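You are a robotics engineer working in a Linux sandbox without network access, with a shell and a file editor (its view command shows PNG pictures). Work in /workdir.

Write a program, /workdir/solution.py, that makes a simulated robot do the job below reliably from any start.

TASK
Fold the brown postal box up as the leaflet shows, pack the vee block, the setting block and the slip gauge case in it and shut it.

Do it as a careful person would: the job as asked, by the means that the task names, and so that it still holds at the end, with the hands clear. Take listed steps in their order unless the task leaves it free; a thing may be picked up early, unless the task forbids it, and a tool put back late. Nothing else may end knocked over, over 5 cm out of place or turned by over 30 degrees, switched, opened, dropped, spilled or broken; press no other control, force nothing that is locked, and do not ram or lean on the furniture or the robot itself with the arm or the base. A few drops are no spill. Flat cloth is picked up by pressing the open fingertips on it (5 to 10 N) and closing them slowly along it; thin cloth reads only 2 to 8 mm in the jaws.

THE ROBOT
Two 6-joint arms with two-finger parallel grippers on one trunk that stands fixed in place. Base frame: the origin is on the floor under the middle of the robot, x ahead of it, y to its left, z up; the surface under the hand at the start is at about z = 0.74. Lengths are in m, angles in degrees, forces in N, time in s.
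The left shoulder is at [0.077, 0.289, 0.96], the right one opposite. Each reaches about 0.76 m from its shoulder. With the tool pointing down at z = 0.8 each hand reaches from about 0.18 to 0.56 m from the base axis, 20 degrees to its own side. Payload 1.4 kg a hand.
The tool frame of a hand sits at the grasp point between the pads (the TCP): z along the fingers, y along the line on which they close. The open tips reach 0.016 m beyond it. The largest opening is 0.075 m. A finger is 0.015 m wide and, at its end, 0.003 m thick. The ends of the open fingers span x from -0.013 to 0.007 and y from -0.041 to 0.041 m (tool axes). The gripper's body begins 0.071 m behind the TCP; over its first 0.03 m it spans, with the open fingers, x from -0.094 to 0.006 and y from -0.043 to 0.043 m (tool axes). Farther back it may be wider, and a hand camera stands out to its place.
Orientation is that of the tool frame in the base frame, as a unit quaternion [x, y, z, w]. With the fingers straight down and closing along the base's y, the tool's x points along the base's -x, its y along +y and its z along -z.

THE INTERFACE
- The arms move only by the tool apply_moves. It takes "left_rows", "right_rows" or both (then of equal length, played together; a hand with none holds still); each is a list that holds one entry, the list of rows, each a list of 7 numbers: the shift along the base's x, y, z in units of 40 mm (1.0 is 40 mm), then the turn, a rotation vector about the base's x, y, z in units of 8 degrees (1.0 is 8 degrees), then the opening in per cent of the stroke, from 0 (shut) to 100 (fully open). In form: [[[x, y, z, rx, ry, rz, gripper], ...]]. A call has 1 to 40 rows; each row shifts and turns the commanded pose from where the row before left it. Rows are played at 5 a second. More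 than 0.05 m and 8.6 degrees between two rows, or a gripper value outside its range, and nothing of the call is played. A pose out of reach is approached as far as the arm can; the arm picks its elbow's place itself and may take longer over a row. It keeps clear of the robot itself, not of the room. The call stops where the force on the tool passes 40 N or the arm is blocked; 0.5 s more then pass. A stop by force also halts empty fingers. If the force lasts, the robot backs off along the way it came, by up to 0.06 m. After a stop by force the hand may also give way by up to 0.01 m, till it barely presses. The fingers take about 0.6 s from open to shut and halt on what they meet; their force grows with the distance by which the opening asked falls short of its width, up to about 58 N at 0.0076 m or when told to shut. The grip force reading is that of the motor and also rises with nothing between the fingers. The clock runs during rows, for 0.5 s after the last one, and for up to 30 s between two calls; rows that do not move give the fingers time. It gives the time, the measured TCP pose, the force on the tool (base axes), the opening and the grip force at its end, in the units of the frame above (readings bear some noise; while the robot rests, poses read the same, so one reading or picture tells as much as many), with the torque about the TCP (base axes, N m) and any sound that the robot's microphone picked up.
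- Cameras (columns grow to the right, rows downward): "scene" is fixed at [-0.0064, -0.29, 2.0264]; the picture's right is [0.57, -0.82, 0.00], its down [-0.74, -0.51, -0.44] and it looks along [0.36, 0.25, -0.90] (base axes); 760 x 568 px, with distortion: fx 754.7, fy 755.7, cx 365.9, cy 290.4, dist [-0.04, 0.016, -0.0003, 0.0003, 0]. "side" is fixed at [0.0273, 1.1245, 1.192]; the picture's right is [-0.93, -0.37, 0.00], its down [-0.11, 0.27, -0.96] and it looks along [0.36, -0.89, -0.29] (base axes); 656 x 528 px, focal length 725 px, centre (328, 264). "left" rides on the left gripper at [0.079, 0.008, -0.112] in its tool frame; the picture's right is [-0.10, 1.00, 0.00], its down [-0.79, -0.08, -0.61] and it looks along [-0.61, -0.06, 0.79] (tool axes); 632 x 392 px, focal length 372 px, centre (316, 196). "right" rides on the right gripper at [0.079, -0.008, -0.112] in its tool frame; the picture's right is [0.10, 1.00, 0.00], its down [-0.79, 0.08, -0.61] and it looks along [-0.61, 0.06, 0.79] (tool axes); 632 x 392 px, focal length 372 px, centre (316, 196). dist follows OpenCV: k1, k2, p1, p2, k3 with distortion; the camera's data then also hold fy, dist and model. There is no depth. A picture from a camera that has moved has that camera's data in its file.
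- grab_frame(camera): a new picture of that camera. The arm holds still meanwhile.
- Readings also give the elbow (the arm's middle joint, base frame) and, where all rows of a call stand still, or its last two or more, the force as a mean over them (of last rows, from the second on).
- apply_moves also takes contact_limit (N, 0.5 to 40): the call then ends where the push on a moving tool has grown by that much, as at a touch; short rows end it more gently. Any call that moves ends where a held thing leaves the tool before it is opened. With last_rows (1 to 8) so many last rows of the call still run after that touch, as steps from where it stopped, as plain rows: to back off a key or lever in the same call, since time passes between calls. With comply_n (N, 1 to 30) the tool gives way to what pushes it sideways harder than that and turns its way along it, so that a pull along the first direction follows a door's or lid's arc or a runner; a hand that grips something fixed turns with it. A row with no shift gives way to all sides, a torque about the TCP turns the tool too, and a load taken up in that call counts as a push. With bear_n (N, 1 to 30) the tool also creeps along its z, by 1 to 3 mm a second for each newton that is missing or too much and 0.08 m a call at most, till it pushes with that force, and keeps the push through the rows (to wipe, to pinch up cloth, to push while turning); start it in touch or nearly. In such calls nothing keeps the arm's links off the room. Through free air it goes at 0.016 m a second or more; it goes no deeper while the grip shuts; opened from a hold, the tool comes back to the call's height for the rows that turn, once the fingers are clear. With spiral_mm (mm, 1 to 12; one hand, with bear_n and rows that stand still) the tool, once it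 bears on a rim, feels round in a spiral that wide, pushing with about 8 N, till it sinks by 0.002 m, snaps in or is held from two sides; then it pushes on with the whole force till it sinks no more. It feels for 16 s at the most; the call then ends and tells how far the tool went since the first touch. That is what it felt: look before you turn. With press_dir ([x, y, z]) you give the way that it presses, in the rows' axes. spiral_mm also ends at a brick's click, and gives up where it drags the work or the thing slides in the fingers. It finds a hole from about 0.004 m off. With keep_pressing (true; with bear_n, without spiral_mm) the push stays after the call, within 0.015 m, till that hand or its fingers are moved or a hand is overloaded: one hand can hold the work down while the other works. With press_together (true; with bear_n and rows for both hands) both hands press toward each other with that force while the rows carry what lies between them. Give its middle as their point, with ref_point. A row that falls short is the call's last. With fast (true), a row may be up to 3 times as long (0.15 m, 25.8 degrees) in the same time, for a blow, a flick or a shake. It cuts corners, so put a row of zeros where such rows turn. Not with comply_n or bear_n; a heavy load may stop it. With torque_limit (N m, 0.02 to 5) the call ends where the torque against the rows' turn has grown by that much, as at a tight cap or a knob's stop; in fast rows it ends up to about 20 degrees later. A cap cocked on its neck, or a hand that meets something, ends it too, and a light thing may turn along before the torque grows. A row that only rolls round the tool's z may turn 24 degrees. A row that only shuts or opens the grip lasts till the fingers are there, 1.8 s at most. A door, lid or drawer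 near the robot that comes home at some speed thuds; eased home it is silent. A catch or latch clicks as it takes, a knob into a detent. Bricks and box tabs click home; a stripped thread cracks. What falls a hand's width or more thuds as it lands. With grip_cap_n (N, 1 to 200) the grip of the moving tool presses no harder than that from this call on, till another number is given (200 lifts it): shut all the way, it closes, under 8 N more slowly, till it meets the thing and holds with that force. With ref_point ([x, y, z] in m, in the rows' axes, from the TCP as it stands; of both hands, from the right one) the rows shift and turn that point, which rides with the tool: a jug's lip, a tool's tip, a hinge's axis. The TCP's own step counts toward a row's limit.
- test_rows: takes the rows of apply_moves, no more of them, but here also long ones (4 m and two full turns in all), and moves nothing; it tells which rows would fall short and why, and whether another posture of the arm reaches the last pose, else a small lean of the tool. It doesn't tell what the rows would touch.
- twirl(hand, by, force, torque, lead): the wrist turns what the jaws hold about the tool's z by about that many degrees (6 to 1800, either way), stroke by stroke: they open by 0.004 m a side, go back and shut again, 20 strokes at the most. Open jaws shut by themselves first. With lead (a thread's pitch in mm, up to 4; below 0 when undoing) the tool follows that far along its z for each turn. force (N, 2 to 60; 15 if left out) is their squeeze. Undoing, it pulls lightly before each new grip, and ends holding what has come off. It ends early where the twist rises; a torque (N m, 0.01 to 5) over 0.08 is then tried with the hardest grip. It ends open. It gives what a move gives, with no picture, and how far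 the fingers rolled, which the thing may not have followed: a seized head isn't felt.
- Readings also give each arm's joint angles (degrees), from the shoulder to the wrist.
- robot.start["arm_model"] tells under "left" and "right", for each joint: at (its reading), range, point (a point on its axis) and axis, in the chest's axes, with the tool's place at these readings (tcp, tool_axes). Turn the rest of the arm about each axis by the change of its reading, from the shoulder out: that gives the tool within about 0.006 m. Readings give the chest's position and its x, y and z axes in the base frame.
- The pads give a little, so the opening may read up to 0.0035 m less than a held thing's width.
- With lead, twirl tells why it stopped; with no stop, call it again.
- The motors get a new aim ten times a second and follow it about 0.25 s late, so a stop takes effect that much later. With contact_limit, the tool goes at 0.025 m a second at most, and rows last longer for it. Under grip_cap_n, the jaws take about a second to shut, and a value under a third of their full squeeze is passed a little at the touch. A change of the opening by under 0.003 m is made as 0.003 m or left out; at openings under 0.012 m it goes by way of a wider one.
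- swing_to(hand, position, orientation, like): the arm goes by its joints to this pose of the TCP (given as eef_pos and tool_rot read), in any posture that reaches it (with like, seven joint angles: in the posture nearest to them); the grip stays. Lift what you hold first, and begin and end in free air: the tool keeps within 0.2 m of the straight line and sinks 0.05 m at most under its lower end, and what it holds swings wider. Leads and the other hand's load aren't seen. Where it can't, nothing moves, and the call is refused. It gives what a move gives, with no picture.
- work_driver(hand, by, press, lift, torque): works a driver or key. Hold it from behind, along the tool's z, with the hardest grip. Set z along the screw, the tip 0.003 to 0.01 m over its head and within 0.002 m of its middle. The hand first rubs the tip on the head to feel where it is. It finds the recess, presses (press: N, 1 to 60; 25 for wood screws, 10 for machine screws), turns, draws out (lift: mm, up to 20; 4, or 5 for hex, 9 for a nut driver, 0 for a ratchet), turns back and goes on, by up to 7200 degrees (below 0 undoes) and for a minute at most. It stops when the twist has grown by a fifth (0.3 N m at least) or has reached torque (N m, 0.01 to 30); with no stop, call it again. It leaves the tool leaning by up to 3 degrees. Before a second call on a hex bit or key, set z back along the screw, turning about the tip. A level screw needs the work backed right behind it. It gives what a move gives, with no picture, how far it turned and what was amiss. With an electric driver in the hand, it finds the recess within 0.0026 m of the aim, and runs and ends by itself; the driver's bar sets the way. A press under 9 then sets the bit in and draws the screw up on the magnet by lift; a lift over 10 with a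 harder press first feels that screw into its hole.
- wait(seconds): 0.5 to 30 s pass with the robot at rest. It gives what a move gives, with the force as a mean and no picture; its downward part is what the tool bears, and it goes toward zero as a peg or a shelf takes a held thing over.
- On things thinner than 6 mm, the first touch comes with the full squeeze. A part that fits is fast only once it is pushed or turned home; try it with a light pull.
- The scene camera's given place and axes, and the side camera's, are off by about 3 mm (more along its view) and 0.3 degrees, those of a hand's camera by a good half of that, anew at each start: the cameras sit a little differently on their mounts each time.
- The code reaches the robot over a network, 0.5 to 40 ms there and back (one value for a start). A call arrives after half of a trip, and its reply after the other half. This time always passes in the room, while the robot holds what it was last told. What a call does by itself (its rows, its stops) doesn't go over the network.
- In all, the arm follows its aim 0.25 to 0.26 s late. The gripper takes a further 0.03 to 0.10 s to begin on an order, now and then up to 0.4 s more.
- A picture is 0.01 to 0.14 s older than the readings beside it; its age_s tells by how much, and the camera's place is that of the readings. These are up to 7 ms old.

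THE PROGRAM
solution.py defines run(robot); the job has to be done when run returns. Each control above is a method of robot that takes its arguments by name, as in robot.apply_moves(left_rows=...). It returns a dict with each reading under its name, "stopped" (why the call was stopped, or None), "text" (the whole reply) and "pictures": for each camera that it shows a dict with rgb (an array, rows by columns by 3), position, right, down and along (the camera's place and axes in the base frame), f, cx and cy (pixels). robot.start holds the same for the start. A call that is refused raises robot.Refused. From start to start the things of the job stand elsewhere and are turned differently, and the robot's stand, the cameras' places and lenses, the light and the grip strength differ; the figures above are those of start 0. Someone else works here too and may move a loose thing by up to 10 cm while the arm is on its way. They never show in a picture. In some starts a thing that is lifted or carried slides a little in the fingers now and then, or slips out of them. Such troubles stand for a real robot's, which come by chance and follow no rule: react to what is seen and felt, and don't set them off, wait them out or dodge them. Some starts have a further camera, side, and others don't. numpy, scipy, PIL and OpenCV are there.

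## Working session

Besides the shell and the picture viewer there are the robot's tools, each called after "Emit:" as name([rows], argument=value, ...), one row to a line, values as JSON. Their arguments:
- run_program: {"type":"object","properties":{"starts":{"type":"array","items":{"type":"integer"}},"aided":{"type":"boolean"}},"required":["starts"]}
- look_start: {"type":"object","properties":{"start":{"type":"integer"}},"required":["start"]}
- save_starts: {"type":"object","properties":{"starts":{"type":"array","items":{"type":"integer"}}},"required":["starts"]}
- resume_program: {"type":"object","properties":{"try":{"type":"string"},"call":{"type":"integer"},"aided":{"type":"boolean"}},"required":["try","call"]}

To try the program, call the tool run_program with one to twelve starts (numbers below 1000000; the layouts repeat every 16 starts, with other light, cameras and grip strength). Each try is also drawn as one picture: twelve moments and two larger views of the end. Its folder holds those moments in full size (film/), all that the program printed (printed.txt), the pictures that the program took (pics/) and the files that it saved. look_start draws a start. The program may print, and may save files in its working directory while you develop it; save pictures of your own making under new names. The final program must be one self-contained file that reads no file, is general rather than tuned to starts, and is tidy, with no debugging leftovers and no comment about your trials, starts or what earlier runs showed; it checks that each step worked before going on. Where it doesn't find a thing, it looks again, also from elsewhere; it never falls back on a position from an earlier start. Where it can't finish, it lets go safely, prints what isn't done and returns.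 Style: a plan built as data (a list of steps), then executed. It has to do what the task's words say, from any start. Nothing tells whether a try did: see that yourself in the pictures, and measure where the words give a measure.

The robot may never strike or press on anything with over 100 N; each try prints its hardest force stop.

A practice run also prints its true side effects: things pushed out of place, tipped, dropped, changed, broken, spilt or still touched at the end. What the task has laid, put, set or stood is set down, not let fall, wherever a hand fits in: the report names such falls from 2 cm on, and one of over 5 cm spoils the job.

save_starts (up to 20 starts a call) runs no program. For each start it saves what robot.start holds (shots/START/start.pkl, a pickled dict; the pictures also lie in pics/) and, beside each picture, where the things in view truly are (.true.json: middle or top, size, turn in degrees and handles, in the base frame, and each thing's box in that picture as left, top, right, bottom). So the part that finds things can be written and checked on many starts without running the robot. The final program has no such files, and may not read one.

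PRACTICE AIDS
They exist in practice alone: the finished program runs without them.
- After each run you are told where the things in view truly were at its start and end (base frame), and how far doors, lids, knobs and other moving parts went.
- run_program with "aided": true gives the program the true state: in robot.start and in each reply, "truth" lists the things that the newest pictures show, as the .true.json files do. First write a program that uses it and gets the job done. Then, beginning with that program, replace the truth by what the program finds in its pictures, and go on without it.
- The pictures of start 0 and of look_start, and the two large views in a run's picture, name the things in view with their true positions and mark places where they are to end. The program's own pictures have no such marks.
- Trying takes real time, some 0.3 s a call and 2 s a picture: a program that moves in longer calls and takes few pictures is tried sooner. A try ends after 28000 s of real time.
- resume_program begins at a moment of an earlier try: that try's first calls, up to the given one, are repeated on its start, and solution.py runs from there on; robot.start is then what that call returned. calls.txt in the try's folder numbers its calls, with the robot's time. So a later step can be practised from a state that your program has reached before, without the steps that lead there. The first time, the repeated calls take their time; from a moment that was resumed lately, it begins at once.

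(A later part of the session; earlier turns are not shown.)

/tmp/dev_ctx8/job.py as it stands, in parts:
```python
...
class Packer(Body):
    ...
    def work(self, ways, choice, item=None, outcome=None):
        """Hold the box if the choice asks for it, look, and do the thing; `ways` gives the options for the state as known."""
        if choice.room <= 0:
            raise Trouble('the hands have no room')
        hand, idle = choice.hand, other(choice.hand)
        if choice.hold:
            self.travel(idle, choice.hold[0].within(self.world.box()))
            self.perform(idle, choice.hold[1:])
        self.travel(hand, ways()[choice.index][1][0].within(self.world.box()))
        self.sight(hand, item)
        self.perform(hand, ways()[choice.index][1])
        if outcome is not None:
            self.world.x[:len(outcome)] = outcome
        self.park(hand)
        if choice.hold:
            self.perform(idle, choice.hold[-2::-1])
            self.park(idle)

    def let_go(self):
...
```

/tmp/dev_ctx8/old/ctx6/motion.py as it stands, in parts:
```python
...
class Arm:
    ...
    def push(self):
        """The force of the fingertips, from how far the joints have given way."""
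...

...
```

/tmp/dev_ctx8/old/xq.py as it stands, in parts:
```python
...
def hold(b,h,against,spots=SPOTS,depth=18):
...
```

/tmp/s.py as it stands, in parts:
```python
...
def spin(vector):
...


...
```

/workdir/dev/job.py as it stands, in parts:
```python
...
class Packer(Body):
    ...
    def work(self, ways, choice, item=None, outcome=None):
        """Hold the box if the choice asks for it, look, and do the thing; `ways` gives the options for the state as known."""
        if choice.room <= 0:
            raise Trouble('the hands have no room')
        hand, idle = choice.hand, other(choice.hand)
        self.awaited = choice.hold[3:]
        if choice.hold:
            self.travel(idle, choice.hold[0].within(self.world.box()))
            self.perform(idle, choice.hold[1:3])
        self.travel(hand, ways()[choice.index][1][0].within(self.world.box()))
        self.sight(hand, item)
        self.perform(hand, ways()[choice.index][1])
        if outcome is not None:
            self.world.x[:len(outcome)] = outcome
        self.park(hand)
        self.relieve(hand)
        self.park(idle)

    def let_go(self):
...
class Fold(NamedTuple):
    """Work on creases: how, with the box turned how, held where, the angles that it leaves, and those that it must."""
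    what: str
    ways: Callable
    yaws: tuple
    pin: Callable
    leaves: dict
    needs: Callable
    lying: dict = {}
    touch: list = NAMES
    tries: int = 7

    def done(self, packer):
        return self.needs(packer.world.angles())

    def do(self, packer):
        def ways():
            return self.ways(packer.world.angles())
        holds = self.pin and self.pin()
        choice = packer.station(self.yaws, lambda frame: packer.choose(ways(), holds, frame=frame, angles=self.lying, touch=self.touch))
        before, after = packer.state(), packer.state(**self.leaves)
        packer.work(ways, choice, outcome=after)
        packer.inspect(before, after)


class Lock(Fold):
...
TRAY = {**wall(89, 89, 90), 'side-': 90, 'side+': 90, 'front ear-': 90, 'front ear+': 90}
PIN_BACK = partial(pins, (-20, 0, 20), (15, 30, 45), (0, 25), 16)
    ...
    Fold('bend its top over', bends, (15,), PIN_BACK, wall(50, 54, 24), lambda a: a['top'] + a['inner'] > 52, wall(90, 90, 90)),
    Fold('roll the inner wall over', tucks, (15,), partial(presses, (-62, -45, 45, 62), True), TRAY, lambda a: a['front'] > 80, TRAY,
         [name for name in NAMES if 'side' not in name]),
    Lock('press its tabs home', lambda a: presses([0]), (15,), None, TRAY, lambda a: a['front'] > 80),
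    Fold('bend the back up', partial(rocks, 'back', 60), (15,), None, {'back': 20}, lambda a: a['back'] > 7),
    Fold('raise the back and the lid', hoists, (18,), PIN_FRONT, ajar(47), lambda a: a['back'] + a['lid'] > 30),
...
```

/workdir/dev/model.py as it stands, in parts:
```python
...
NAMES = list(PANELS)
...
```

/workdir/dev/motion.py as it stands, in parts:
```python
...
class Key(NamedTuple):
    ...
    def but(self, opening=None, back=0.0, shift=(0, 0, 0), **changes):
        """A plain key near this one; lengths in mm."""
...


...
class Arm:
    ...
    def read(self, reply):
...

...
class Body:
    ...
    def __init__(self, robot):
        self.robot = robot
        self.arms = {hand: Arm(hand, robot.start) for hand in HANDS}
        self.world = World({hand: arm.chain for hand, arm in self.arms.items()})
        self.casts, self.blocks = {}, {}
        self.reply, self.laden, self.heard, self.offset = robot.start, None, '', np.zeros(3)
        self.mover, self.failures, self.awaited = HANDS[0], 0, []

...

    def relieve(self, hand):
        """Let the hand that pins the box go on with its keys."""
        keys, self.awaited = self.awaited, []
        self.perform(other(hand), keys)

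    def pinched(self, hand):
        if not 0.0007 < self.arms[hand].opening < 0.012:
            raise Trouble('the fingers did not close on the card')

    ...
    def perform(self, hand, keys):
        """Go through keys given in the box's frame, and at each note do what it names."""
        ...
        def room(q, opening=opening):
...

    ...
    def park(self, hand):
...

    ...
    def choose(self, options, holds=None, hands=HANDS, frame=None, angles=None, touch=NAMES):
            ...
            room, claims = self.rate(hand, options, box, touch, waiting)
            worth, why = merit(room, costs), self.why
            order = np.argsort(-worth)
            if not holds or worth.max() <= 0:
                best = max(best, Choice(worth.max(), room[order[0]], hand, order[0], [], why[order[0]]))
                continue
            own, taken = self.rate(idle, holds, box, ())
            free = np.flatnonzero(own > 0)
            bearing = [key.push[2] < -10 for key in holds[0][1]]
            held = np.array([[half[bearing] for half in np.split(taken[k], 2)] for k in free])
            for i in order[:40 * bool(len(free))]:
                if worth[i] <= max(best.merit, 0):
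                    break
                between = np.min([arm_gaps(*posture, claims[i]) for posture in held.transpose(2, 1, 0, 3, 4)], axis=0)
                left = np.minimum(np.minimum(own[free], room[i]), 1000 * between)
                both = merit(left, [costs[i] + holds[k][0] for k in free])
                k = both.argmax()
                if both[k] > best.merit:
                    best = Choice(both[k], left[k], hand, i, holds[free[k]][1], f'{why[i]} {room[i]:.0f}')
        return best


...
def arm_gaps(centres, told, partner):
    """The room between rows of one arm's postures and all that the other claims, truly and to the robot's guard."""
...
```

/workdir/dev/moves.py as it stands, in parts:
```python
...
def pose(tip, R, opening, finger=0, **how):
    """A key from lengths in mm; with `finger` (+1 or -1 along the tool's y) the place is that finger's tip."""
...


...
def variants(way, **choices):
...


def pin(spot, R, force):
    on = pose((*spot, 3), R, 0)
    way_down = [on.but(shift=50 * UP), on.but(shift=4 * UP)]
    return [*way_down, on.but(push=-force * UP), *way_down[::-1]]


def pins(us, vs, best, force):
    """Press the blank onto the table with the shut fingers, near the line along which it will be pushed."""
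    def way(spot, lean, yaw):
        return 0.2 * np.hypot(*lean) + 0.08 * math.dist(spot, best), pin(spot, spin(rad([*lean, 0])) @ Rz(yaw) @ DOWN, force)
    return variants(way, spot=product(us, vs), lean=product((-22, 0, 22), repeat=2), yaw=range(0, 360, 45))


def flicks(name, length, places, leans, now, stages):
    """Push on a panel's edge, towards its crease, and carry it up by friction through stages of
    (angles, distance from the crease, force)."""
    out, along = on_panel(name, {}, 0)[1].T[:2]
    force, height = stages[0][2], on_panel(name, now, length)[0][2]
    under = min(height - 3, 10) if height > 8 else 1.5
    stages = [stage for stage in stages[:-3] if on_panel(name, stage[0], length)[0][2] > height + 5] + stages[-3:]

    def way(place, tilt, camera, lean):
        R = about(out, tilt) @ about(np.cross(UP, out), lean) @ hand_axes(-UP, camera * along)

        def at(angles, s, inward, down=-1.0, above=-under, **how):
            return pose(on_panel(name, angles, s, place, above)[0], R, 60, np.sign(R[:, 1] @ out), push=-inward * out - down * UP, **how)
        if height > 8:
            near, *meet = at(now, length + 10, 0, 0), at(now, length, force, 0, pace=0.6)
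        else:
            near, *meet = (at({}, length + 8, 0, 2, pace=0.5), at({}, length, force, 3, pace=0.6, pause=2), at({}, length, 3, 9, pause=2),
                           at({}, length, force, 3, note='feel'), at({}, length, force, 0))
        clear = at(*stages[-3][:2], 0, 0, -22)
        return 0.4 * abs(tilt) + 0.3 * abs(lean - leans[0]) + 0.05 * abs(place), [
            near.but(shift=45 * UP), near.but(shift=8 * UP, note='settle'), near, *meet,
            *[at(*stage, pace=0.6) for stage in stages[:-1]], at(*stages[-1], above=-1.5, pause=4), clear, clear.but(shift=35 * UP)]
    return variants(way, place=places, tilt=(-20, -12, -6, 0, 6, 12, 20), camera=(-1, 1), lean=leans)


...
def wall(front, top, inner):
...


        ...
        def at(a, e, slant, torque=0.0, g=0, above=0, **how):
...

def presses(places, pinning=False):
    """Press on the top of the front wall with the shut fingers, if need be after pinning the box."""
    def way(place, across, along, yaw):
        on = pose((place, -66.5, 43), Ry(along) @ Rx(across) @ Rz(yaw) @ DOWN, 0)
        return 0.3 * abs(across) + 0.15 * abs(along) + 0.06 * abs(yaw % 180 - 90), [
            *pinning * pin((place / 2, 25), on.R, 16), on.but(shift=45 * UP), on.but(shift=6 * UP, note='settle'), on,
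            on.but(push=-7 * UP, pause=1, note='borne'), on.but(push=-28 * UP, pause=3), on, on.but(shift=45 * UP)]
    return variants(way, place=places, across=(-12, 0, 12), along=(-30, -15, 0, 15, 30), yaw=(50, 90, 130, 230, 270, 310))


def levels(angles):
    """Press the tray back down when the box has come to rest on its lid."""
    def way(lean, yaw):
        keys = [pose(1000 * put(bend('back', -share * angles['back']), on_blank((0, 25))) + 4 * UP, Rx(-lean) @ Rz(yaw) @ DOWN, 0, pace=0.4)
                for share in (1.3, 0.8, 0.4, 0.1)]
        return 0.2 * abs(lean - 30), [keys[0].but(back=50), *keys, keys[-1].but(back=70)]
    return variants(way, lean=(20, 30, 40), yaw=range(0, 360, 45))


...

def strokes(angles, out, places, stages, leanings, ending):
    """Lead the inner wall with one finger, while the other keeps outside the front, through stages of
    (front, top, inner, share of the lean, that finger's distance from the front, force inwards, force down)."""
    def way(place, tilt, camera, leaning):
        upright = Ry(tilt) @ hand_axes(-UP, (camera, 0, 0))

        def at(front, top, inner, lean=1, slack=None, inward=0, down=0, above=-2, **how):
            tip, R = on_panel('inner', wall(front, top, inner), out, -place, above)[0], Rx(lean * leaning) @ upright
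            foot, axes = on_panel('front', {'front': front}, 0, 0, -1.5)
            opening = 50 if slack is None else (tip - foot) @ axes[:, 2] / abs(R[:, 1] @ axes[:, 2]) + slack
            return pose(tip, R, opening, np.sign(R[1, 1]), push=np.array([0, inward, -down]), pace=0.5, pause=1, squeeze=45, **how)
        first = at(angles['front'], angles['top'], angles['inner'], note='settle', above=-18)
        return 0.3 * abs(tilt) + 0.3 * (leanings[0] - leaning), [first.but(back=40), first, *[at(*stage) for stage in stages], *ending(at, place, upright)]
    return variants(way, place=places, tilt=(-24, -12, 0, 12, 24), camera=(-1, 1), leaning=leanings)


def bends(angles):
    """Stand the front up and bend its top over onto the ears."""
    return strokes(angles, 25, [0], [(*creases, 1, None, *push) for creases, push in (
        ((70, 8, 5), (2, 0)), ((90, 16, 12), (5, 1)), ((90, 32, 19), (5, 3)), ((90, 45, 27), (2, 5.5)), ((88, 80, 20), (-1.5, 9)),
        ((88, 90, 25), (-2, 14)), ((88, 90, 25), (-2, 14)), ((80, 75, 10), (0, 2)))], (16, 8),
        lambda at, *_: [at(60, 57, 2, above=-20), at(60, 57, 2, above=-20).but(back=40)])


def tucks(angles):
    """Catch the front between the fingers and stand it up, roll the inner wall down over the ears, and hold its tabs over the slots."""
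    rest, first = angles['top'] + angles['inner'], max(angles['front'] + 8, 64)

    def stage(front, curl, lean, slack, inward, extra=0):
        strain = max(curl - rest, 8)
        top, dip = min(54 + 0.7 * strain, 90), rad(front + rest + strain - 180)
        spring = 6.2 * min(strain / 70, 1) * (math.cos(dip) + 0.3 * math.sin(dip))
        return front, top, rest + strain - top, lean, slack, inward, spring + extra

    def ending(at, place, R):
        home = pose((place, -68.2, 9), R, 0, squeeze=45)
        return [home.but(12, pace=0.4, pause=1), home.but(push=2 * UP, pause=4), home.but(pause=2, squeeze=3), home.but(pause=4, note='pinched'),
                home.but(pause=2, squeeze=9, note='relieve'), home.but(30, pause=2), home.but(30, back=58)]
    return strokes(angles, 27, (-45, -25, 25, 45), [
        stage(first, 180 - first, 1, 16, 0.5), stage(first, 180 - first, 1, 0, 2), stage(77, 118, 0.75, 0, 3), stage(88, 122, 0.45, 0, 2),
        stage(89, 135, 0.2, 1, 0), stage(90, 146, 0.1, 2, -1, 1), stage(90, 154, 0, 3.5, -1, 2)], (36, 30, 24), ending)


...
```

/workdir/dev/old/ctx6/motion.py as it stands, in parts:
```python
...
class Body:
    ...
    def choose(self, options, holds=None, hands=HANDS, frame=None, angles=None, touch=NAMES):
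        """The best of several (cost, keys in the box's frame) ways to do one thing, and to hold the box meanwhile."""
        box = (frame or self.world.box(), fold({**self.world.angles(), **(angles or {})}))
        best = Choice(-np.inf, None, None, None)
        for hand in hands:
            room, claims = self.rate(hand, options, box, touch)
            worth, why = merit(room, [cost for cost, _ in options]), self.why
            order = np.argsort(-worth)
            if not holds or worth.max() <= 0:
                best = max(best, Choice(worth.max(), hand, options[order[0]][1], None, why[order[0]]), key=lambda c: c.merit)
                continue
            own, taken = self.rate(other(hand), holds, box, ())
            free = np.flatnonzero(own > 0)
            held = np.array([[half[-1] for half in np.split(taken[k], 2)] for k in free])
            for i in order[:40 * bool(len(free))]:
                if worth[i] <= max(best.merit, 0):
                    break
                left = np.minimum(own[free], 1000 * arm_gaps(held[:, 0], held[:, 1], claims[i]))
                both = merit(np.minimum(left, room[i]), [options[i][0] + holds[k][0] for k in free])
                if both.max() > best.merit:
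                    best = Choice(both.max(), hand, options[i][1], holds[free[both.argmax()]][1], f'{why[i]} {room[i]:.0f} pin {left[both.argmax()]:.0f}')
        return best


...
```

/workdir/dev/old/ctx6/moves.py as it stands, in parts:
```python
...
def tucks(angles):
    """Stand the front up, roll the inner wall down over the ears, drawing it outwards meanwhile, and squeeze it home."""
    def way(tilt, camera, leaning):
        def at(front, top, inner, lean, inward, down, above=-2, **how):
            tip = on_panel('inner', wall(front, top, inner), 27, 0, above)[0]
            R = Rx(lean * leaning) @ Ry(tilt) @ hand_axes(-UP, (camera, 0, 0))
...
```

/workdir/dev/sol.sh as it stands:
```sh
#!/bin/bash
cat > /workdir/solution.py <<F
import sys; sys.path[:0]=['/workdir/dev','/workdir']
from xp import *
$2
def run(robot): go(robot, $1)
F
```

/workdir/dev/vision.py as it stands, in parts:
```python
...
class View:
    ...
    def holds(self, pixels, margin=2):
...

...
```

```bash
cd /workdir && python3 - <<'E'
p='dev/moves.py'; s=open(p).read()
a=s.index("def pin("); b=s.index("def flicks(")
s=s[:a]+'''def pins(us, vs, best, force):
    """Press the blank onto the table with the shut fingers, near the line along which it will be pushed."""
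    def way(spot, lean, yaw):
        down = pose((*spot, 3), spin(rad([*lean, 0])) @ Rz(yaw) @ DOWN, 0, push=-force * UP)
        return 0.2 * np.hypot(*lean) + 0.08 * math.dist(spot, best), [down.but(shift=50 * UP), down.but(shift=4 * UP), down]
    return variants(way, spot=product(us, vs), lean=product((-22, 0, 22), repeat=2), yaw=range(0, 360, 45))


'''+s[b:]
a=s.index("def presses("); b=s.index("def levels(")
s=s[:a]+'''def presses(angles):
    """Press on the top of the front wall with the shut fingers."""
    def way(place, across, along, yaw):
        on = pose((place, -66.5, 43), Ry(along) @ Rx(across) @ Rz(yaw) @ DOWN, 0)
        return 0.5 * abs(across) + 0.2 * abs(along) + 0.05 * abs(place), [
            on.but(shift=45 * UP), on.but(shift=6 * UP, note='settle'), on, on.but(push=-7 * UP, pause=1, note='borne'),
            on.but(push=-27 * UP, pause=3), on, on.but(shift=45 * UP)]
    return variants(way, place=(-30, 0, 30), across=(-12, 0, 12), along=(-15, 0, 15), yaw=(90, 270))


'''+s[b:]
s=s.replace("def strokes(angles, out, places, stages, leanings, ending):","def strokes(angles, out, stages, leanings, ending):")
s=s.replace("def way(place, tilt, camera, leaning):\n        upright","def way(tilt, camera, leaning):\n        upright")
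s=s.replace("wall(front, top, inner), out, -place, above)[0], Rx","wall(front, top, inner), out, 0, above)[0], Rx")
s=s.replace("*ending(at, place, upright)]\n    return variants(way, place=places, tilt","*ending(at, upright)]\n    return variants(way, tilt")
s=s.replace("strokes(angles, 25, [0], [","strokes(angles, 25, [").replace("lambda at, *_: [at(60","lambda at, _: [at(60")
a=s.index("    def ending(at, place, R):"); b=s.index("        stage(first, 180 - first, 1, 16")
s=s[:a]+'''    def ending(at, R):
        low, high = (pose((0, -68.2, height), R, 0, squeeze=45) for height in (9, 27))
        keys = [low.but(12, pace=0.4, pause=1), low.but(push=2 * UP, pause=4), low.but(pause=2, squeeze=3), low.but(pause=3, note='pinched')]
        for squeeze in (6, 10):
            keys += [low.but(13, pause=2), high.but(13, pause=1), high.but(pause=6, squeeze=squeeze),
                     low.but(push=-(1.5 * squeeze + 7) * UP, pace=0.5, pause=3, squeeze=squeeze), low.but(push=-3 * UP, squeeze=squeeze)]
        return [*keys, low.but(30, pause=2), low.but(30, back=58)]
    return strokes(angles, 27, [
'''+s[b:]
s=s.replace("and hold its tabs over the slots.","and stroke its tabs into the slots.")
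open(p,'w').write(s)

p='dev/motion.py'; s=open(p).read()
a=s.index("    def relieve("); b=s.index("    def pinched(")
s=s[:a]+s[b:]
s=s.replace("self.mover, self.failures, self.awaited = HANDS[0], 0, []","self.mover, self.failures = HANDS[0], 0")
s=s.replace('''            bearing = [key.push[2] < -10 for key in holds[0][1]]
            held = np.array([[half[bearing] for half in np.split(taken[k], 2)] for k in free])
''','''            held = np.array([[half[-1] for half in np.split(taken[k], 2)] for k in free])
''')
s=s.replace('''                between = np.min([arm_gaps(*posture, claims[i]) for posture in held.transpose(2, 1, 0, 3, 4)], axis=0)
                left = np.minimum(np.minimum(own[free], room[i]), 1000 * between)
''','''                left = np.minimum(np.minimum(own[free], room[i]), 1000 * arm_gaps(held[:, 0], held[:, 1], claims[i]))
''')
open(p,'w').write(s)

p='dev/job.py'; s=open(p).read()
s=s.replace('''        self.awaited = choice.hold[3:]
''','').replace("choice.hold[1:3]","choice.hold[1:]")
s=s.replace('''        self.relieve(hand)
        self.park(idle)
''','''        self.perform(idle, choice.hold[-2::-1])
        self.park(idle)
''')
s=s.replace('''    touch: list = NAMES
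''','').replace(", touch=self.touch))","))")
a=s.index("    Fold('roll the inner wall over'"); b=s.index("    Fold('bend the back up'")
s=s[:a]+'''    Fold('roll the inner wall over', tucks, (15,), PIN_BACK, TRAY, lambda a: a['front'] > 80, TRAY),
    Lock('press its tabs home', presses, (15,), None, TRAY, lambda a: a['front'] > 80),
'''+s[b:]
open(p,'w').write(s)
E
dev/sol.sh "resume=('090_start1',16), last=17, detail=('inner wall','tabs'), tries=1" "FINE+=['front','top','inner']"; cat dev/vision.py
```

```text
from model import *


class View:
    """One picture with its lens, its colours measured against the table's green, and where it was taken from."""

    def __init__(self, name, picture, q=None, cast=None):
        self.name, self.q = name, q
        self.rgb = picture['rgb']
        self.R = orthonormal(np.array([picture['right'], picture['down'], picture['along']]).T)
        self.t = np.array(picture['position'], float)
        self.given = (self.R, self.t)
        self.f = np.array([picture['f'], picture.get('fy', picture['f'])])
        self.c = np.array([picture['cx'], picture['cy']])
        self.dist = np.array(picture['dist'], float) if picture.get('dist') is not None else np.zeros(5)
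        self.size = np.array(self.rgb.shape[1::-1])
        sharp = cv2.GaussianBlur(self.rgb.astype(np.float32), (0, 0), 0.7) + 4
        soft = cv2.GaussianBlur(self.rgb.astype(np.float32), (0, 0), 1.1) + 4
        self.red = sharp[..., 0]
        self.light = np.log(sharp.mean(-1))
        warm, yellow = np.log(soft[..., 0] / soft[..., 1]), np.log(soft[..., 1] / soft[..., 2])
        self.cast = self.table_colour(warm, yellow, soft[..., 1] > 35, cast)
        self.warm, self.yellow = warm - self.cast[0], yellow - self.cast[1]
        self.card = ramp(self.warm, 0.22, 0.3) * ramp(self.warm, 0.58, 0.52) * ramp(self.yellow, -0.02, 0.04)
        self.table = ramp(self.warm, 0.13, 0.07) * ramp(self.yellow, -0.14, -0.09)
        self.colours = {'steel': ramp(self.warm, 0.08, 0.12) * ramp(self.warm, 0.31, 0.27),
                        'wood': ramp(self.warm - np.maximum(self.yellow - 0.12, 0), 0.41, 0.46)}
        self.clear = np.ones(self.warm.shape, np.float32)

    @staticmethod
    def table_colour(warm, yellow, lit, earlier):
        green = lit & (yellow - 1.6 * warm > 0.3) & (warm < 0.02)
        if earlier is not None and green.sum() < 3000:
            return earlier
        if green.sum() < 200:
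            return np.array([-0.15, 0.2])
        return np.array([np.median(warm[green]), np.median(yellow[green])])

    def project(self, points):
        d = (np.asarray(points) - self.t) @ self.R
        depth = np.maximum(d[..., 2], 1e-3)
        x, y = d[..., 0] / depth, d[..., 1] / depth
        k1, k2, p1, p2, k3 = self.dist
        r2 = np.minimum(x * x + y * y, 1.5)
        k = 1 + r2 * (k1 + r2 * (k2 + r2 * k3))
        return np.stack([x * k + 2 * p1 * x * y + p2 * (r2 + 2 * x * x),
                         y * k + p1 * (r2 + 2 * y * y) + 2 * p2 * x * y], -1) * self.f + self.c

    def rays(self, pixels):
        lens = np.array([[self.f[0], 0, self.c[0]], [0, self.f[1], self.c[1]], [0, 0, 1]])
        xy = cv2.undistortPoints(np.array(pixels, float).reshape(-1, 1, 2), lens, self.dist)[:, 0]
        return np.c_[xy, np.ones(len(xy))] @ self.R.T

    def beyond(self, points, height=0.0):
        """The places on the table that are seen in line with these points."""
        rays = points - self.t
        return (self.t + rays * (TABLE_Z + height - self.t[2]) / np.minimum(rays[:, 2:], -0.002))[:, :2]

    def on_table(self, pixels, height=0.0):
        return self.beyond(self.t + self.rays(pixels), height)

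    def outline(self, corners):
        """The outline of a convex solid, in sixteenths of a pixel."""
        return cv2.convexHull(np.int32(np.clip(self.project(corners), -2000, 2000) * 16))

    def hide(self, corners):
        """Take what lies behind a convex solid as unseen."""
        ahead = corners[(corners - self.t) @ self.R[:, 2] > 0.04]
        if len(ahead):
            cv2.fillConvexPoly(self.clear, self.outline(ahead), 0, shift=4)

    def total(self, layer, solids):
        """The sum of a layer over the pixels that these convex solids cover."""
        outlines = [self.outline(corners) for corners in solids]
        low, high = (np.clip(end(np.vstack(outlines)[:, 0], 0) // 16 + more, 0, self.size) for end, more in ((np.min, 0), (np.max, 2)))
        cover = np.zeros((high - low)[::-1] + 1, np.uint8)
        for outline in outlines:
            cv2.fillConvexPoly(cover, np.int32(outline - 16 * low), 1, shift=4)
        return float((layer[low[1]:high[1], low[0]:high[0]] * cover[:-1, :-1]).sum())

    def holds(self, pixels, margin=2):
        return ((pixels >= margin) & (pixels <= self.size - 1 - margin)).all(-1)

    @staticmethod
    def sample(image, pixels):
        return map_coordinates(image, [pixels[..., 1], pixels[..., 0]], order=1, mode='nearest')


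# The outline of a finger as its camera sees it, in mm: tool x, distance out from its pad, tool z.
FINGER = np.array([[5.5, 22.6, -48.5], [5.5, 19.7, -41.5], [5.5, 16, -32.5], [5.5, 11.7, -22.5], [5.5, 6.9, -9.5],
                   [5.5, 5.1, 1.5], [5.5, 2.7, 14.5], [5.5, 0, 14.5], [-5.3, 0, 14.5], [-10.7, 0, 8.5],
                   [-17.8, 0, 0.5], [-25.5, 0, -11.5], [-33.6, 0, -23.5]]) / 1000

SLACK = rad([0.1, 0.1, 0.12, 0.25, 0.25, 0.4])
PLAY = np.repeat([0.0004, 0.0015], 3)


class World:
    """What is known of the arms' errors, the cameras' errors and the box, with its uncertainty."""

    def __init__(self, chains):
        self.chains, self.table = chains, None
        spreads = {'box': [1.0, 1.0, 3.0], 'creases': rad([0.3] * len(CREASES)), 'scene': [0.004, 0.004, 0.008, *rad([0.35] * 3)]}
        spreads.update({camera + ' play': PLAY for camera in CAMERAS})
        for hand in HANDS:
            spreads[hand] = [0.0012, 0.0012, 0.002, *rad([0.15] * 3)]
            spreads[hand + ' joints'] = rad([1.0, 0.8, 1.2, 2.5, 2.0, 2.5])
            spreads[hand + ' slack'] = spreads[hand + ' lookout'] = SLACK
            spreads[hand + ' foot'] = [0.011, 0.011, 0.003, 0.01, 0.01, 0.001]
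        ends = np.cumsum([len(s) for s in spreads.values()])
        self.at = {name: slice(end - len(s), end) for (name, s), end in zip(spreads.items(), ends)}
        self.x = np.zeros(ends[-1])
        self.P = np.diag(np.concatenate(list(spreads.values())) ** 2)

    def reset(self, index, value, spread):
        self.x[index] = value
        self.P[index, :] = 0
        self.P[:, index] = 0
        self.P[index, index] = np.diag(np.square(spread)) if isinstance(index, slice) else spread ** 2

    def doubt(self, state, shift, bend):
        """Take the box's (x, y, yaw, creases) as known only this well; panels that lie flat are known better."""
        bend = np.where(np.abs(state[3:]) < rad(4), 0.3, bend)
        self.reset(slice(0, len(state)), state, np.r_[shift, shift, 7 * shift, rad(bend)])

    def slacken(self, hand, waiting):
        """An arm sags differently in each new posture, but at its lookout as it did there before."""
        slack, usual = self.at[hand + ' slack'], self.at[hand + ' lookout']
        self.reset(slack, 0, SLACK)
        if waiting:
            self.x[slack], self.P[slack] = self.x[usual], self.P[usual]
            self.P[:, slack] = self.P[:, usual]
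            self.P[slack, slack] += np.diag(0.1 * SLACK) ** 2

    def angles(self):
        return dict(zip(CREASES, deg(self.x[self.at['creases']])))

    def box(self, x=None):
        u, v, yaw = (self.x if x is None else x)[self.at['box']]
        return Rz(deg(yaw)), np.array([u, v, TABLE_Z])

    def joint_error(self, hand):
        return self.x[self.at[hand + ' joints']] + self.x[self.at[hand + ' slack']]

    def foot(self, hand):
        """The turn and shift by which a whole arm stands off its place."""
        error, shoulder = self.x[self.at[hand + ' foot']], self.chains[hand].points[1]
        return spin(error[3:]), shoulder + error[:3] - spin(error[3:]) @ shoulder

    def arm(self, hand, q):
        """Where the tool and the joints truly are at these readings."""
        p, R, points, axes = self.chains[hand].forward(q + self.joint_error(hand))
        turn, shift = self.foot(hand)
        return p @ turn.T + shift, turn @ R, points @ turn.T + shift, axes @ turn.T

    def aim(self, view):
        """Put the view's camera where it truly is; return how its shift and turn against the box follow the state."""
        R, t = view.given
        J = np.zeros((6, len(self.x)))
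        mount = self.x[self.at[view.name]] + self.x[self.at[view.name + ' play']]
        if view.name in HANDS:
            p0, R0 = self.chains[view.name].forward(view.q)[:2]
            p1, R1, points, axes = self.arm(view.name, view.q)
            R, t = R1 @ R0.T @ R, p1 + R1 @ R0.T @ (t - p0)
            J[:, self.at[view.name + ' joints']] = np.vstack([np.cross(axes, t - points).T, axes.T])
            J[:, self.at[view.name + ' slack']] = J[:, self.at[view.name + ' joints']]
            J[:, self.at[view.name + ' foot']] = np.block([[np.eye(3), -cross_matrix(t - points[1])], [0 * R, np.eye(3)]])
        J[:, self.at[view.name]] = J[:, self.at[view.name + ' play']] = np.kron(np.eye(2), R)
        view.R, view.t = R @ spin(mount[3:]), t + R @ mount[:3]
        i = self.at['box'].start
        J[0, i] = J[1, i + 1] = J[5, i + 2] = -1
        J[:3, i + 2] = -np.cross(UP, view.t - self.box()[1])
        return J

    def fit_mount(self, view):
        """Learn from the outline of the open fingers how a hand's camera sits."""
        p, R = self.chains[view.name].forward(view.q)[:2]
        parts = (np.arange(3)[:, None, None] + 0.5) / 3
        outlines = [((FINGER + [0, STROKE / 2, 0]) * [1, s, 1]) @ R.T + p for s in (-1, 1)]
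        points = np.concatenate([(o[:-1] + np.diff(o, axis=0) * parts).reshape(-1, 3) for o in outlines])
        ways = np.concatenate([np.tile(unit(np.diff(o, axis=0)), (3, 1)) for o in outlines])

        def seen(mount, points):
            view.R, view.t = view.given[0] @ spin(mount[3:]), view.given[1] + view.given[0] @ mount[:3]
            return view.project(points)

        at = self.at[view.name]
        mount, prior = np.zeros(6), np.linalg.inv(self.P[at, at])
        layers = np.exp(view.light) / np.exp(view.light).mean(), 2 * view.warm
        for reach in (14, 10, 7, 5, 4, 3, 3):
            pixels = seen(mount, points)
            normal = unit(seen(mount, points + 0.001 * ways) - pixels)[:, ::-1] * [1, -1]
            H = np.stack([((seen(mount + 1e-5 * e, points) - pixels) * normal).sum(1) / 1e-5 for e in np.eye(6)], 1)
            s = np.arange(-reach - 1, reach + 1.1, 0.5)
            line = np.stack([view.sample(layer, pixels[:, None] + s[:, None] * normal[:, None]) for layer in layers], -1)
            offset, strength = peaks(np.linalg.norm(line[:, 4:] - line[:, :-4], axis=-1)
                                     * (1 - 0.3 * (s[2:-2] / reach) ** 2), s[2:-2])
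            step, information = robust_step(H[strength > 0.08], offset[strength > 0.08], 0.3 * reach, prior, -mount)
            mount = mount + step
        self.x[at], self.P[at, at] = mount, np.linalg.inv(information)

    def edges(self, view):
        """The box's edges that the view should show."""
        Rb, tb = self.box()
        angles = self.angles()
        placed = fold(angles)
        R = np.array([placed[n][0] for n in NAMES])[EDGE_PANEL]
        t = np.array([placed[n][1] for n in NAMES])[EDGE_PANEL]
        p = np.einsum('nij,nj->ni', R, EDGE_POINT) + t
        way = np.einsum('nij,nj->ni', R, EDGE_WAY)
        face = R[:, :, 2]
        out = np.cross(way, face)
        eye = Rb.T @ (view.t - tb)
        across = unit(np.cross(way, p - eye))
        across *= np.sign((across * out).sum(1))[:, None]
        p = p + face * np.sign((face * across).sum(1))[:, None] * CARD / 2
        bent = np.array([1e3] + [abs(angles[n]) for n in CREASES])[EDGE_CREASE] > 30
        reach = np.linalg.norm(p - eye, axis=1)
        pixel = (reach / view.f[0])[:, None]
        front, _ = first_panel(placed, eye, p - eye - across * pixel)
        _, behind = first_panel(placed, eye, p - eye + across * pixel * 3)
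        points = p @ Rb.T + tb
        pixels = view.project(points)
        keep = bent & ((1 - front) * reach < 0.006) & view.holds(pixels, 3) & ((points - view.t) @ view.R[:, 2] > 0.03)
        keep &= (np.abs((unit(p - eye) * way).sum(1)) < 0.95) & (view.sample(view.clear, pixels) > 0.5)
        tangent = unit(view.project(points + 0.001 * way @ Rb.T) - pixels)
        normal = np.c_[tangent[:, 1], -tangent[:, 0]]
        normal *= np.sign(((view.project(points + 0.001 * across @ Rb.T) - pixels) * normal).sum(1))[:, None]
        hinges = []
        for name in CREASES:
            R, t = placed[name]
            hinges.append((on_blank(PANELS[name][1]) @ R.T + t) @ Rb.T + tb)
        hinges = np.array(hinges)
        swing = np.cross(unit(hinges[:, 1] - hinges[:, 0]), points[keep, None] - hinges[:, 0])
        swing *= CARRIES[EDGE_PANEL[keep]][..., None]
        return points[keep], pixels[keep], normal[keep], swing, behind[keep] < 0

    def compare(self, view, width):
        """For each edge in view: how it moves with the state, how far off it is found, how far it was sought, and whether it was found."""
        J = self.aim(view)
        points, pixels, normal, swing, free = self.edges(view)
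        free &= inside(self.table, view.beyond(points)) > 0.01
        by_point = np.stack([((view.project(points + 1e-4 * e) - pixels) * normal).sum(1) / 1e-4 for e in np.eye(3)], 1)
        H = -np.c_[by_point, np.cross(points - view.t, by_point)] @ J
        H[:, self.at['creases']] = np.einsum('nki,ni->nk', swing, by_point)
        reach = np.clip(width * np.sqrt(((H @ self.P) * H).sum(1)), 3, 60)
        offset, found = edge_offsets(view, pixels, normal, reach, free)
        return H, offset, reach, found & (free | (reach < 12))

    def fit(self, views, tolerance=0.3):
        """Pull the model's edges onto the pictures', and learn from it if the two then agree."""
        for view in views:
            self.reset(self.at[view.name + ' play'], 0, PLAY)
        x0, prior = self.x.copy(), np.linalg.inv(self.P)
        for width in (2.5, 2.5, 2, 1.5, 1.1, 0.75, 0.5, 0.3, 0.15, 0, 0):
            H, offset, reach, found = map(np.concatenate, zip(*[self.compare(view, width) for view in views]))
            step, information = robust_step(H[found], offset[found], 0.38 * reach[found], prior, x0 - self.x)
            self.x += step
        agreed = self.misfit(views) < tolerance
        self.x, P = (self.x, np.linalg.inv(information)) if agreed else (x0, self.P)
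        self.P = (P + P.T) / 2
        for view in views:
            self.aim(view)
        return agreed

    def misfit(self, views):
        """The share of the box in the pictures that is not where the model has it."""
        panels, explained, card = slabs(self.x[self.at['box']], self.angles()), 500, 500
        for view in views:
            self.aim(view)
            pixels = np.stack(np.meshgrid(*[np.arange(2, end, 4) for end in view.size]), -1)
            top = np.uint8(inside(self.table, view.on_table(pixels)) > 0.015).reshape(pixels.shape[:2])
            evidence = (view.card - view.table) * view.clear * cv2.resize(top, view.card.shape[::-1])
            explained, card = explained + view.total(evidence, panels), card + evidence[evidence > 0].sum()
        return 1 - explained / card


def edge_offsets(view, pixels, normal, reach, free):
    """Along each normal, where card gives way to the table (at free edges) or to card of another shade."""
    far = int(np.ceil(reach.max(initial=3))) + 4
    s = np.arange(-far, far + 0.1, 0.5)
    line = pixels[:, None] + s[:, None] * normal[:, None]
    card, table, red = (view.sample(image, line) for image in (view.card, view.table, view.red))

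    def at(values, shift):
        return values[:, 8 + shift:len(s) - 8 + shift]
    drop = (at(red, -2) - at(red, 2)) / np.maximum(at(red, -4), at(red, 4))
    score = np.maximum(at(card, -5), at(card, -8)) * np.where(
        free[:, None], np.maximum(at(table, 4), at(table, 8)) * np.maximum(drop, -0.7 * drop), np.abs(drop))
    far_out = s[8:-8] / reach[:, None]
    offset, strength = peaks(score * (np.abs(far_out) <= 1) * view.holds(at(line, 0)) * (1 - 0.4 * far_out ** 2), s[8:-8])
    return offset, strength > 0.08


def peaks(score, s):
    """Where along s each row of scores is highest, and how high."""
    k = np.clip(score.argmax(1), 1, len(s) - 2)
    a, b, c = (score[np.arange(len(k)), k + d] for d in (-1, 0, 1))
    return s[k] + (s[1] - s[0]) * np.clip(0.5 * (a - c) / np.minimum(a - 2 * b + c, -1e-6), -1, 1), b


def robust_step(H, offset, scale, prior, pull):
    """The change of state that explains most of the offsets, and the information that it rests on."""
    step = np.zeros(len(pull))
    for _ in range(5):
        weight = 1 / (1 + ((offset - H @ step) / scale) ** 2) ** 2 / scale ** 2
        information = prior + H.T @ (H * weight[:, None])
        step = np.linalg.solve(information, H.T @ (weight * offset) + prior @ pull)
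    return step, information
```

Emit:
resume_program(try="090_start1", call=304, aided=true)

```text
start 1: the program ran to its end; ended at 805 s after 63 calls; force stops 0; side effects: none; picture: runs/097_start1/film.png
truly, at the start (base frame, m): brown postal box middle [0.343, 0.082, 0.741], turned 138.0 degrees; vee block middle [0.474, 0.008, 0.752], turned 50.0 degrees; brown postal box inside top [0.342, 0.08, 0.743], turned 138.0 degrees; setting block middle [0.447, -0.17, 0.75], turned 129.0 degrees; slip gauge case middle [0.571, -0.044, 0.751], turned 41.0 degrees; brown postal box left lid wing middle [0.291, -0.112, 0.741], turned to 0.0 degrees (shut 90.0, open 0.0); brown postal box right side middle [0.268, 0.149, 0.741], turned to 0.0 degrees (shut 90.0, open 0.0); brown postal box left back ear middle [0.358, -0.052, 0.741], turned to 0.0 degrees (shut 90.0, open 0.0); brown postal box right front ear middle [0.329, 0.217, 0.741], turned to 0.0 degrees (shut 90.0, open 0.0); brown postal box front wall middle [0.403, 0.149, 0.741], turned to -0.0 degrees (shut 90.0, open 0.0); brown postal box right back ear middle [0.208, 0.082, 0.741], turned to 0.0 degrees (shut 90.0, open 0.0); brown postal box lid middle [0.225, -0.05, 0.741], turned to -0.0 degrees (shut 90.0, open 0.0); brown postal box back wall middle [0.282, 0.014, 0.741], turned to -0.0 degrees (shut 90.0, open 0.0); brown postal box wall top middle [0.418, 0.166, 0.741], turned to 0.0 degrees (shut 90.0, open 0.0); brown postal box lid flap middle [0.171, -0.11, 0.741], turned to -0.0 degrees (shut 90.0, open 0.0); brown postal box inner wall middle [0.433, 0.182, 0.741], turned to 0.0 degrees (shut 90.0, open 0.0)
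truly, at the end (base frame, m): brown postal box middle [0.397, 0.073, 0.742], turned 15.0 degrees; vee block middle [0.536, -0.199, 0.752], turned 102.0 degrees; brown postal box inside top [0.397, 0.075, 0.743], turned 15.0 degrees; setting block middle [0.447, -0.17, 0.75], turned 129.0 degrees; slip gauge case middle [0.571, -0.044, 0.751], turned 41.0 degrees; brown postal box lid flap middle [0.33, 0.322, 0.741], turned to 0.0 degrees (shut 90.0, open 0.0); brown postal box lid middle [0.351, 0.243, 0.742], turned to -0.0 degrees (shut 90.0, open 0.0); brown postal box left lid wing middle [0.263, 0.222, 0.742], turned to 0.1 degrees (shut 90.0, open 0.0); brown postal box right lid wing middle [0.439, 0.269, 0.742], turned to 0.0 degrees (shut 90.0, open 0.0); box leaflet middle [0.606, 0.417, 0.873], turned -43.0 degrees; brown postal box back wall middle [0.374, 0.161, 0.742], turned to 0.0 degrees (shut 90.0, open 0.0); brown postal box left back ear middle [0.321, 0.126, 0.761], turned to 82.7 degrees (shut 90.0, open 0.0); brown postal box right back ear middle [0.437, 0.157, 0.761], turned to 82.6 degrees (shut 90.0, open 0.0); brown postal box left front ear middle [0.359, -0.008, 0.761], turned to 89.5 degrees (shut 90.0, open 0.0); brown postal box wall top middle [0.415, 0.007, 0.78], turned to 80.2 degrees (shut 90.0, open 0.0); brown postal box front wall middle [0.416, 0.004, 0.761], turned to 89.3 degrees (shut 90.0, open 0.0)
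truly, parts that move: brown postal box left lid wing turns from 90 (shut) to 0 (open) degrees: 0 at the start, 0 to 0.1 on the way, 0.1 at the end; brown postal box right side turns from 90 (shut) to 0 (open) degrees: 0 at the start, 0 to 90 on the way, 89.1 at the end; brown postal box left back ear turns from 90 (shut) to 0 (open) degrees: 0 at the start, 0 to 82.7 on the way, 82.7 at the end; brown postal box right front ear turns from 90 (shut) to 0 (open) degrees: 0 at the start, 0 to 97.6 on the way, 89.5 at the end; brown postal box front wall turns from 90 (shut) to 0 (open) degrees: -0 at the start, -0 to 90 on the way, 89.3 at the end; brown postal box right back ear turns from 90 (shut) to 0 (open) degrees: 0 at the start, 0 to 82.6 on the way, 82.6 at the end; brown postal box lid turns from 90 (shut) to 0 (open) degrees: -0 at the start, -0 to 0.1 on the way, -0 at the end; brown postal box back wall turns from 90 (shut) to 0 (open) degrees: -0 at the start, -0 to 0.3 on the way, 0 at the end
left: []
```

```bash
cd /workdir && cat runs/097_start1/log.txt | tail -34; sed -n 125,200p dev/finding.py
```

```text
   (0,30,3) l d(-4,5,-2) F(0,0,-16) g0 box(-1,1,-0)  46.6 53.7 26.3 (-735,668)
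    sight v119 corr (3,2,-2)
   (0,-138,86) r d(-3,1,-8) F(0,-2,3) g50 box(2,4,-0)  46.6 53.7 26.3 (-735,668)
   (0,-114,54) r d(-2,-1,-2) F(0,0,0) g50 box(2,4,-0)  46.6 53.7 26.3 (-735,668)
   (0,-76,27) r d(-5,-2,-3) F(0,0,-3) g50 box(2,4,-0) fe+=98 64.9 81.2 34.2 (-435,396)
   (0,-70,32) r d(-4,4,-1) F(0,0,-2) g34 box(2,4,-0) fe-=88 fe+=87 67.3 79.0 34.9 (-421,397)
   (0,-62,28) r d(-5,4,-2) F(1,2,-3) g34 box(2,4,-0)  79.1 80.3 36.2 (-353,310)
   (0,-58,24) r d(-4,3,-3) F(0,1,-2) g34 box(2,4,-0) fe+=89 87.3 86.1 36.2 (-331,214)
   (0,-59,21) r d(-4,2,-4) F(1,-1,-4) g30 box(2,4,-0)  86.7 89.9 45.9 (-386,140)
   (0,-62,18) r d(-3,1,-7) F(0,-2,-3) g26 box(2,4,-0) s+=90 88.0 97.3 50.9 (-447,70)
   (0,-64,16) r d(-3,2,-10) F(0,-2,-3) g25 box(2,4,-0)  88.2 97.7 56.1 (-479,49)
  TEXT stopped in row 7 (right hand): the held thing left the tool; the commanded pose is now the measured one
   (2,32,3) l d(-4,5,-2) F(0,0,-16) g0 box(2,4,-0)  89.4 70.3 106.3 (-629,35)
   (0,-68,9) r d(-2,2,-1) F(0,0,0) g12 box(2,4,-0)  89.4 70.3 106.3 (-629,35)
   (0,-68,9) r d(-3,1,1) F(0,0,2) g8 box(1,3,-0)  89.9 70.6 109.6 (-653,33)
   (0,-68,9) r d(-3,1,-2) F(0,0,1) g9 box(1,3,-0)  89.9 71.0 109.2 (-653,33)
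   (0,-68,9) r d(-3,1,-2) F(0,0,1) g8 box(1,3,-0)  89.9 70.9 109.3 (-653,33)
   (0,-68,9) r d(-2,1,-1) F(0,0,0) g14 box(1,3,-0)  89.6 70.1 107.7 (-637,35)
   (0,-68,27) r d(-2,0,-2) F(0,0,1) g14 box(1,3,-0)  89.6 70.1 107.6 (-637,35)
   (0,-68,27) r d(-2,0,-2) F(0,0,1) g10 box(1,3,-0)  89.7 69.9 107.8 (-637,35)
   (0,-68,9) r d(-2,1,-10) F(0,0,-13) g9 box(1,3,-0)  90.0 73.8 106.6 (-653,30)
   (0,-68,9) r d(-2,1,-6) F(0,0,-1) g9 box(1,3,-0)  90.0 73.8 106.6 (-653,30)
   (0,-68,9) r d(-2,1,-2) F(0,0,1) g13 box(1,3,-0)  89.5 74.9 103.7 (-641,29)
   (0,-68,27) r d(-1,1,-1) F(0,0,0) g13 box(1,3,-0)  89.4 75.4 103.2 (-641,29)
   (0,-68,27) r d(-1,1,-1) F(0,0,0) g9 box(1,3,-0)  90.0 76.3 104.2 (-653,27)
  TEXT heard: click, click
   (0,-68,9) r d(-3,2,9) F(1,1,-25) g9 box(1,3,-0)  90.0 80.6 100.0 (-653,22)
   (0,-68,9) r d(-1,2,15) F(1,1,-8) g9 box(1,3,-0)  90.0 80.6 100.0 (-653,22)
   (0,-68,9) r d(3,4,15) F(0,0,-5) g30 box(1,3,-0)  89.3 80.2 98.6 (-641,23)
   (0,-68,67) r d(0,1,-2) F(0,0,1) g30 box(1,3,-0)  89.3 80.2 98.6 (-641,23)
   (0,30,7) l d(-1,1,0) F(0,0,-0) g0 box(-1,0,-0)  89.3 80.2 98.5 (-640,23)
   (0,30,53) l d(1,0,-0) F(0,0,-0) g0 box(-1,0,-0)  89.3 80.2 98.5 (-640,23)
    => i120 box(1,0,0) fe-=90 fe+=90 fr=89 tp=80 in=98 peak 30 | err fe+-6 tp-22 in-19
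LEFT [] t=805 real=137
class Likeness:
    """How well a state of the box explains a view: card within its outline, and each panel evenly lit."""

    def __init__(self, view, table):
        step = max(2, round(view.f[0] / (view.t[2] - TABLE_Z) / 600))
        near = cv2.dilate(np.uint8(view.card * view.clear > 0.5), np.ones((16 * step,) * 2)) * view.clear
        pixels = np.argwhere(near[::step, ::step])[:, ::-1] * step
        pixels = np.minimum(pixels + np.random.default_rng(0).integers(step, size=pixels.shape), view.size - 1)
        pixels = np.vstack([view.size // 2, pixels])
        self.view, at = view, tuple(pixels.T[::-1])
        self.card, self.light = view.card[at], view.light[at]
        self.evidence = (self.card - view.table[at]) * (inside(table, view.on_table(pixels)) > 0.005)
        keep = (np.abs(self.evidence) > 0.2) | (np.arange(len(pixels)) == 0)
        self.card, self.light, self.evidence = self.card[keep], self.light[keep], self.evidence[keep]
        self.pixels, self.rays = np.float32(np.c_[pixels, np.ones(len(pixels))][keep].T), np.float32(view.rays(pixels[keep]).T)
        self.nearness = lru_cache(200)(self.nearness)

    def nearness(self, slab):
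        """Which pixels a panel covers, and one over its distance there."""
        corners = np.frombuffer(slab).reshape(-1, 3)
        hull = np.insert(self.view.outline(corners)[:, 0] / 16, 2, 1, 1)
        covered = np.flatnonzero((np.float32(np.cross(hull, np.roll(hull, -1, 0))) @ self.pixels).min(0) > 0)
        normal, depths = corners[1] - corners[0], (corners - self.view.t) @ self.view.R[:, 2]
        slant = normal / (normal @ (corners.mean(0) - self.view.t) + 1e-15)
        return covered, np.clip(slant @ self.rays[:, covered], 1 / depths.max(), 1 / depths.min())

    def __call__(self, panels):
        nearest, which = np.zeros(len(self.card)), np.zeros(len(self.card), int)
        for i, corners in enumerate(panels, 1):
            covered, near = self.nearness(corners.tobytes())
            ahead = near > nearest[covered]
            nearest[covered[ahead]], which[covered[ahead]] = near[ahead], i
        level = np.bincount(which, self.card * self.light) / (np.bincount(which, self.card) + 1e-9)
        uneven = UNEVEN * ramp(np.abs(self.light - level[which]), 0.12, 0.4)
        return (self.evidence - self.card * uneven) @ (which > 0)


UNEVEN, DOUBT = 0.8, 10


def measure_box(views, table, before, after, lost):
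    """The box's (x, y, yaw, creases) that best explain the views, after work that was to take it from one state to another."""
    likenesses, changed = [Likeness(view, table) for view in views], after != before
    changed[:3] = False

    def score(state):
        panels = slabs(state[:3], dict(zip(CREASES, deg(state[3:]))))
        surprise = np.sqrt(np.abs(deg(state - after))[3:] / 5 + 0.2) @ np.where(changed, 1, 4)[3:]
        sunk = max(TABLE_Z - 0.002 - min(corners[:, 2].min() for corners in panels), 0)
        return sum(likeness(panels) for likeness in likenesses) - DOUBT * surprise - 30000 * sunk

    def polish(state, free, halvings):
        free = np.flatnonzero(free)
        state = state.copy()

        def part(values):
            state[free] = values
            return score(state)
        top, state[free] = climb(part, state[free], np.r_[0.008, 0.008, 0.06, [0.2] * len(CREASES)][free], halvings)
        return top, state

    def best(states, free, halvings):
        return max((polish(state, free, halvings) for state in states), key=lambda top: top[0])[1]

    place = np.arange(len(after)) < 3
    guesses = np.unique(np.linspace(before, after, 3), axis=0)
    if lost:
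        jumps = np.pad(list(product(*[np.arange(-0.12, 0.13, 0.06)] * 2, rad(np.arange(-60, 61, 20)))), ((0, 0), (0, len(CREASES))))
        guesses = sorted((guess + jump for guess in guesses[::2] for jump in jumps), key=score)[-8:]
    state = best(guesses, place, 2)
    state = best([np.where(place, state, guess) for guess in np.linspace(after, before, 5)], changed, 1)
    state = best([state], place | changed, 3)
    for i in np.flatnonzero(~place):
        state = max([state] + [np.where(np.arange(len(state)) == i, angle, state) for angle in rad(np.arange(-45, 121, 15))], key=score)
    return best([state], place | changed | (np.abs(state - after) > 0.1), 2)
```

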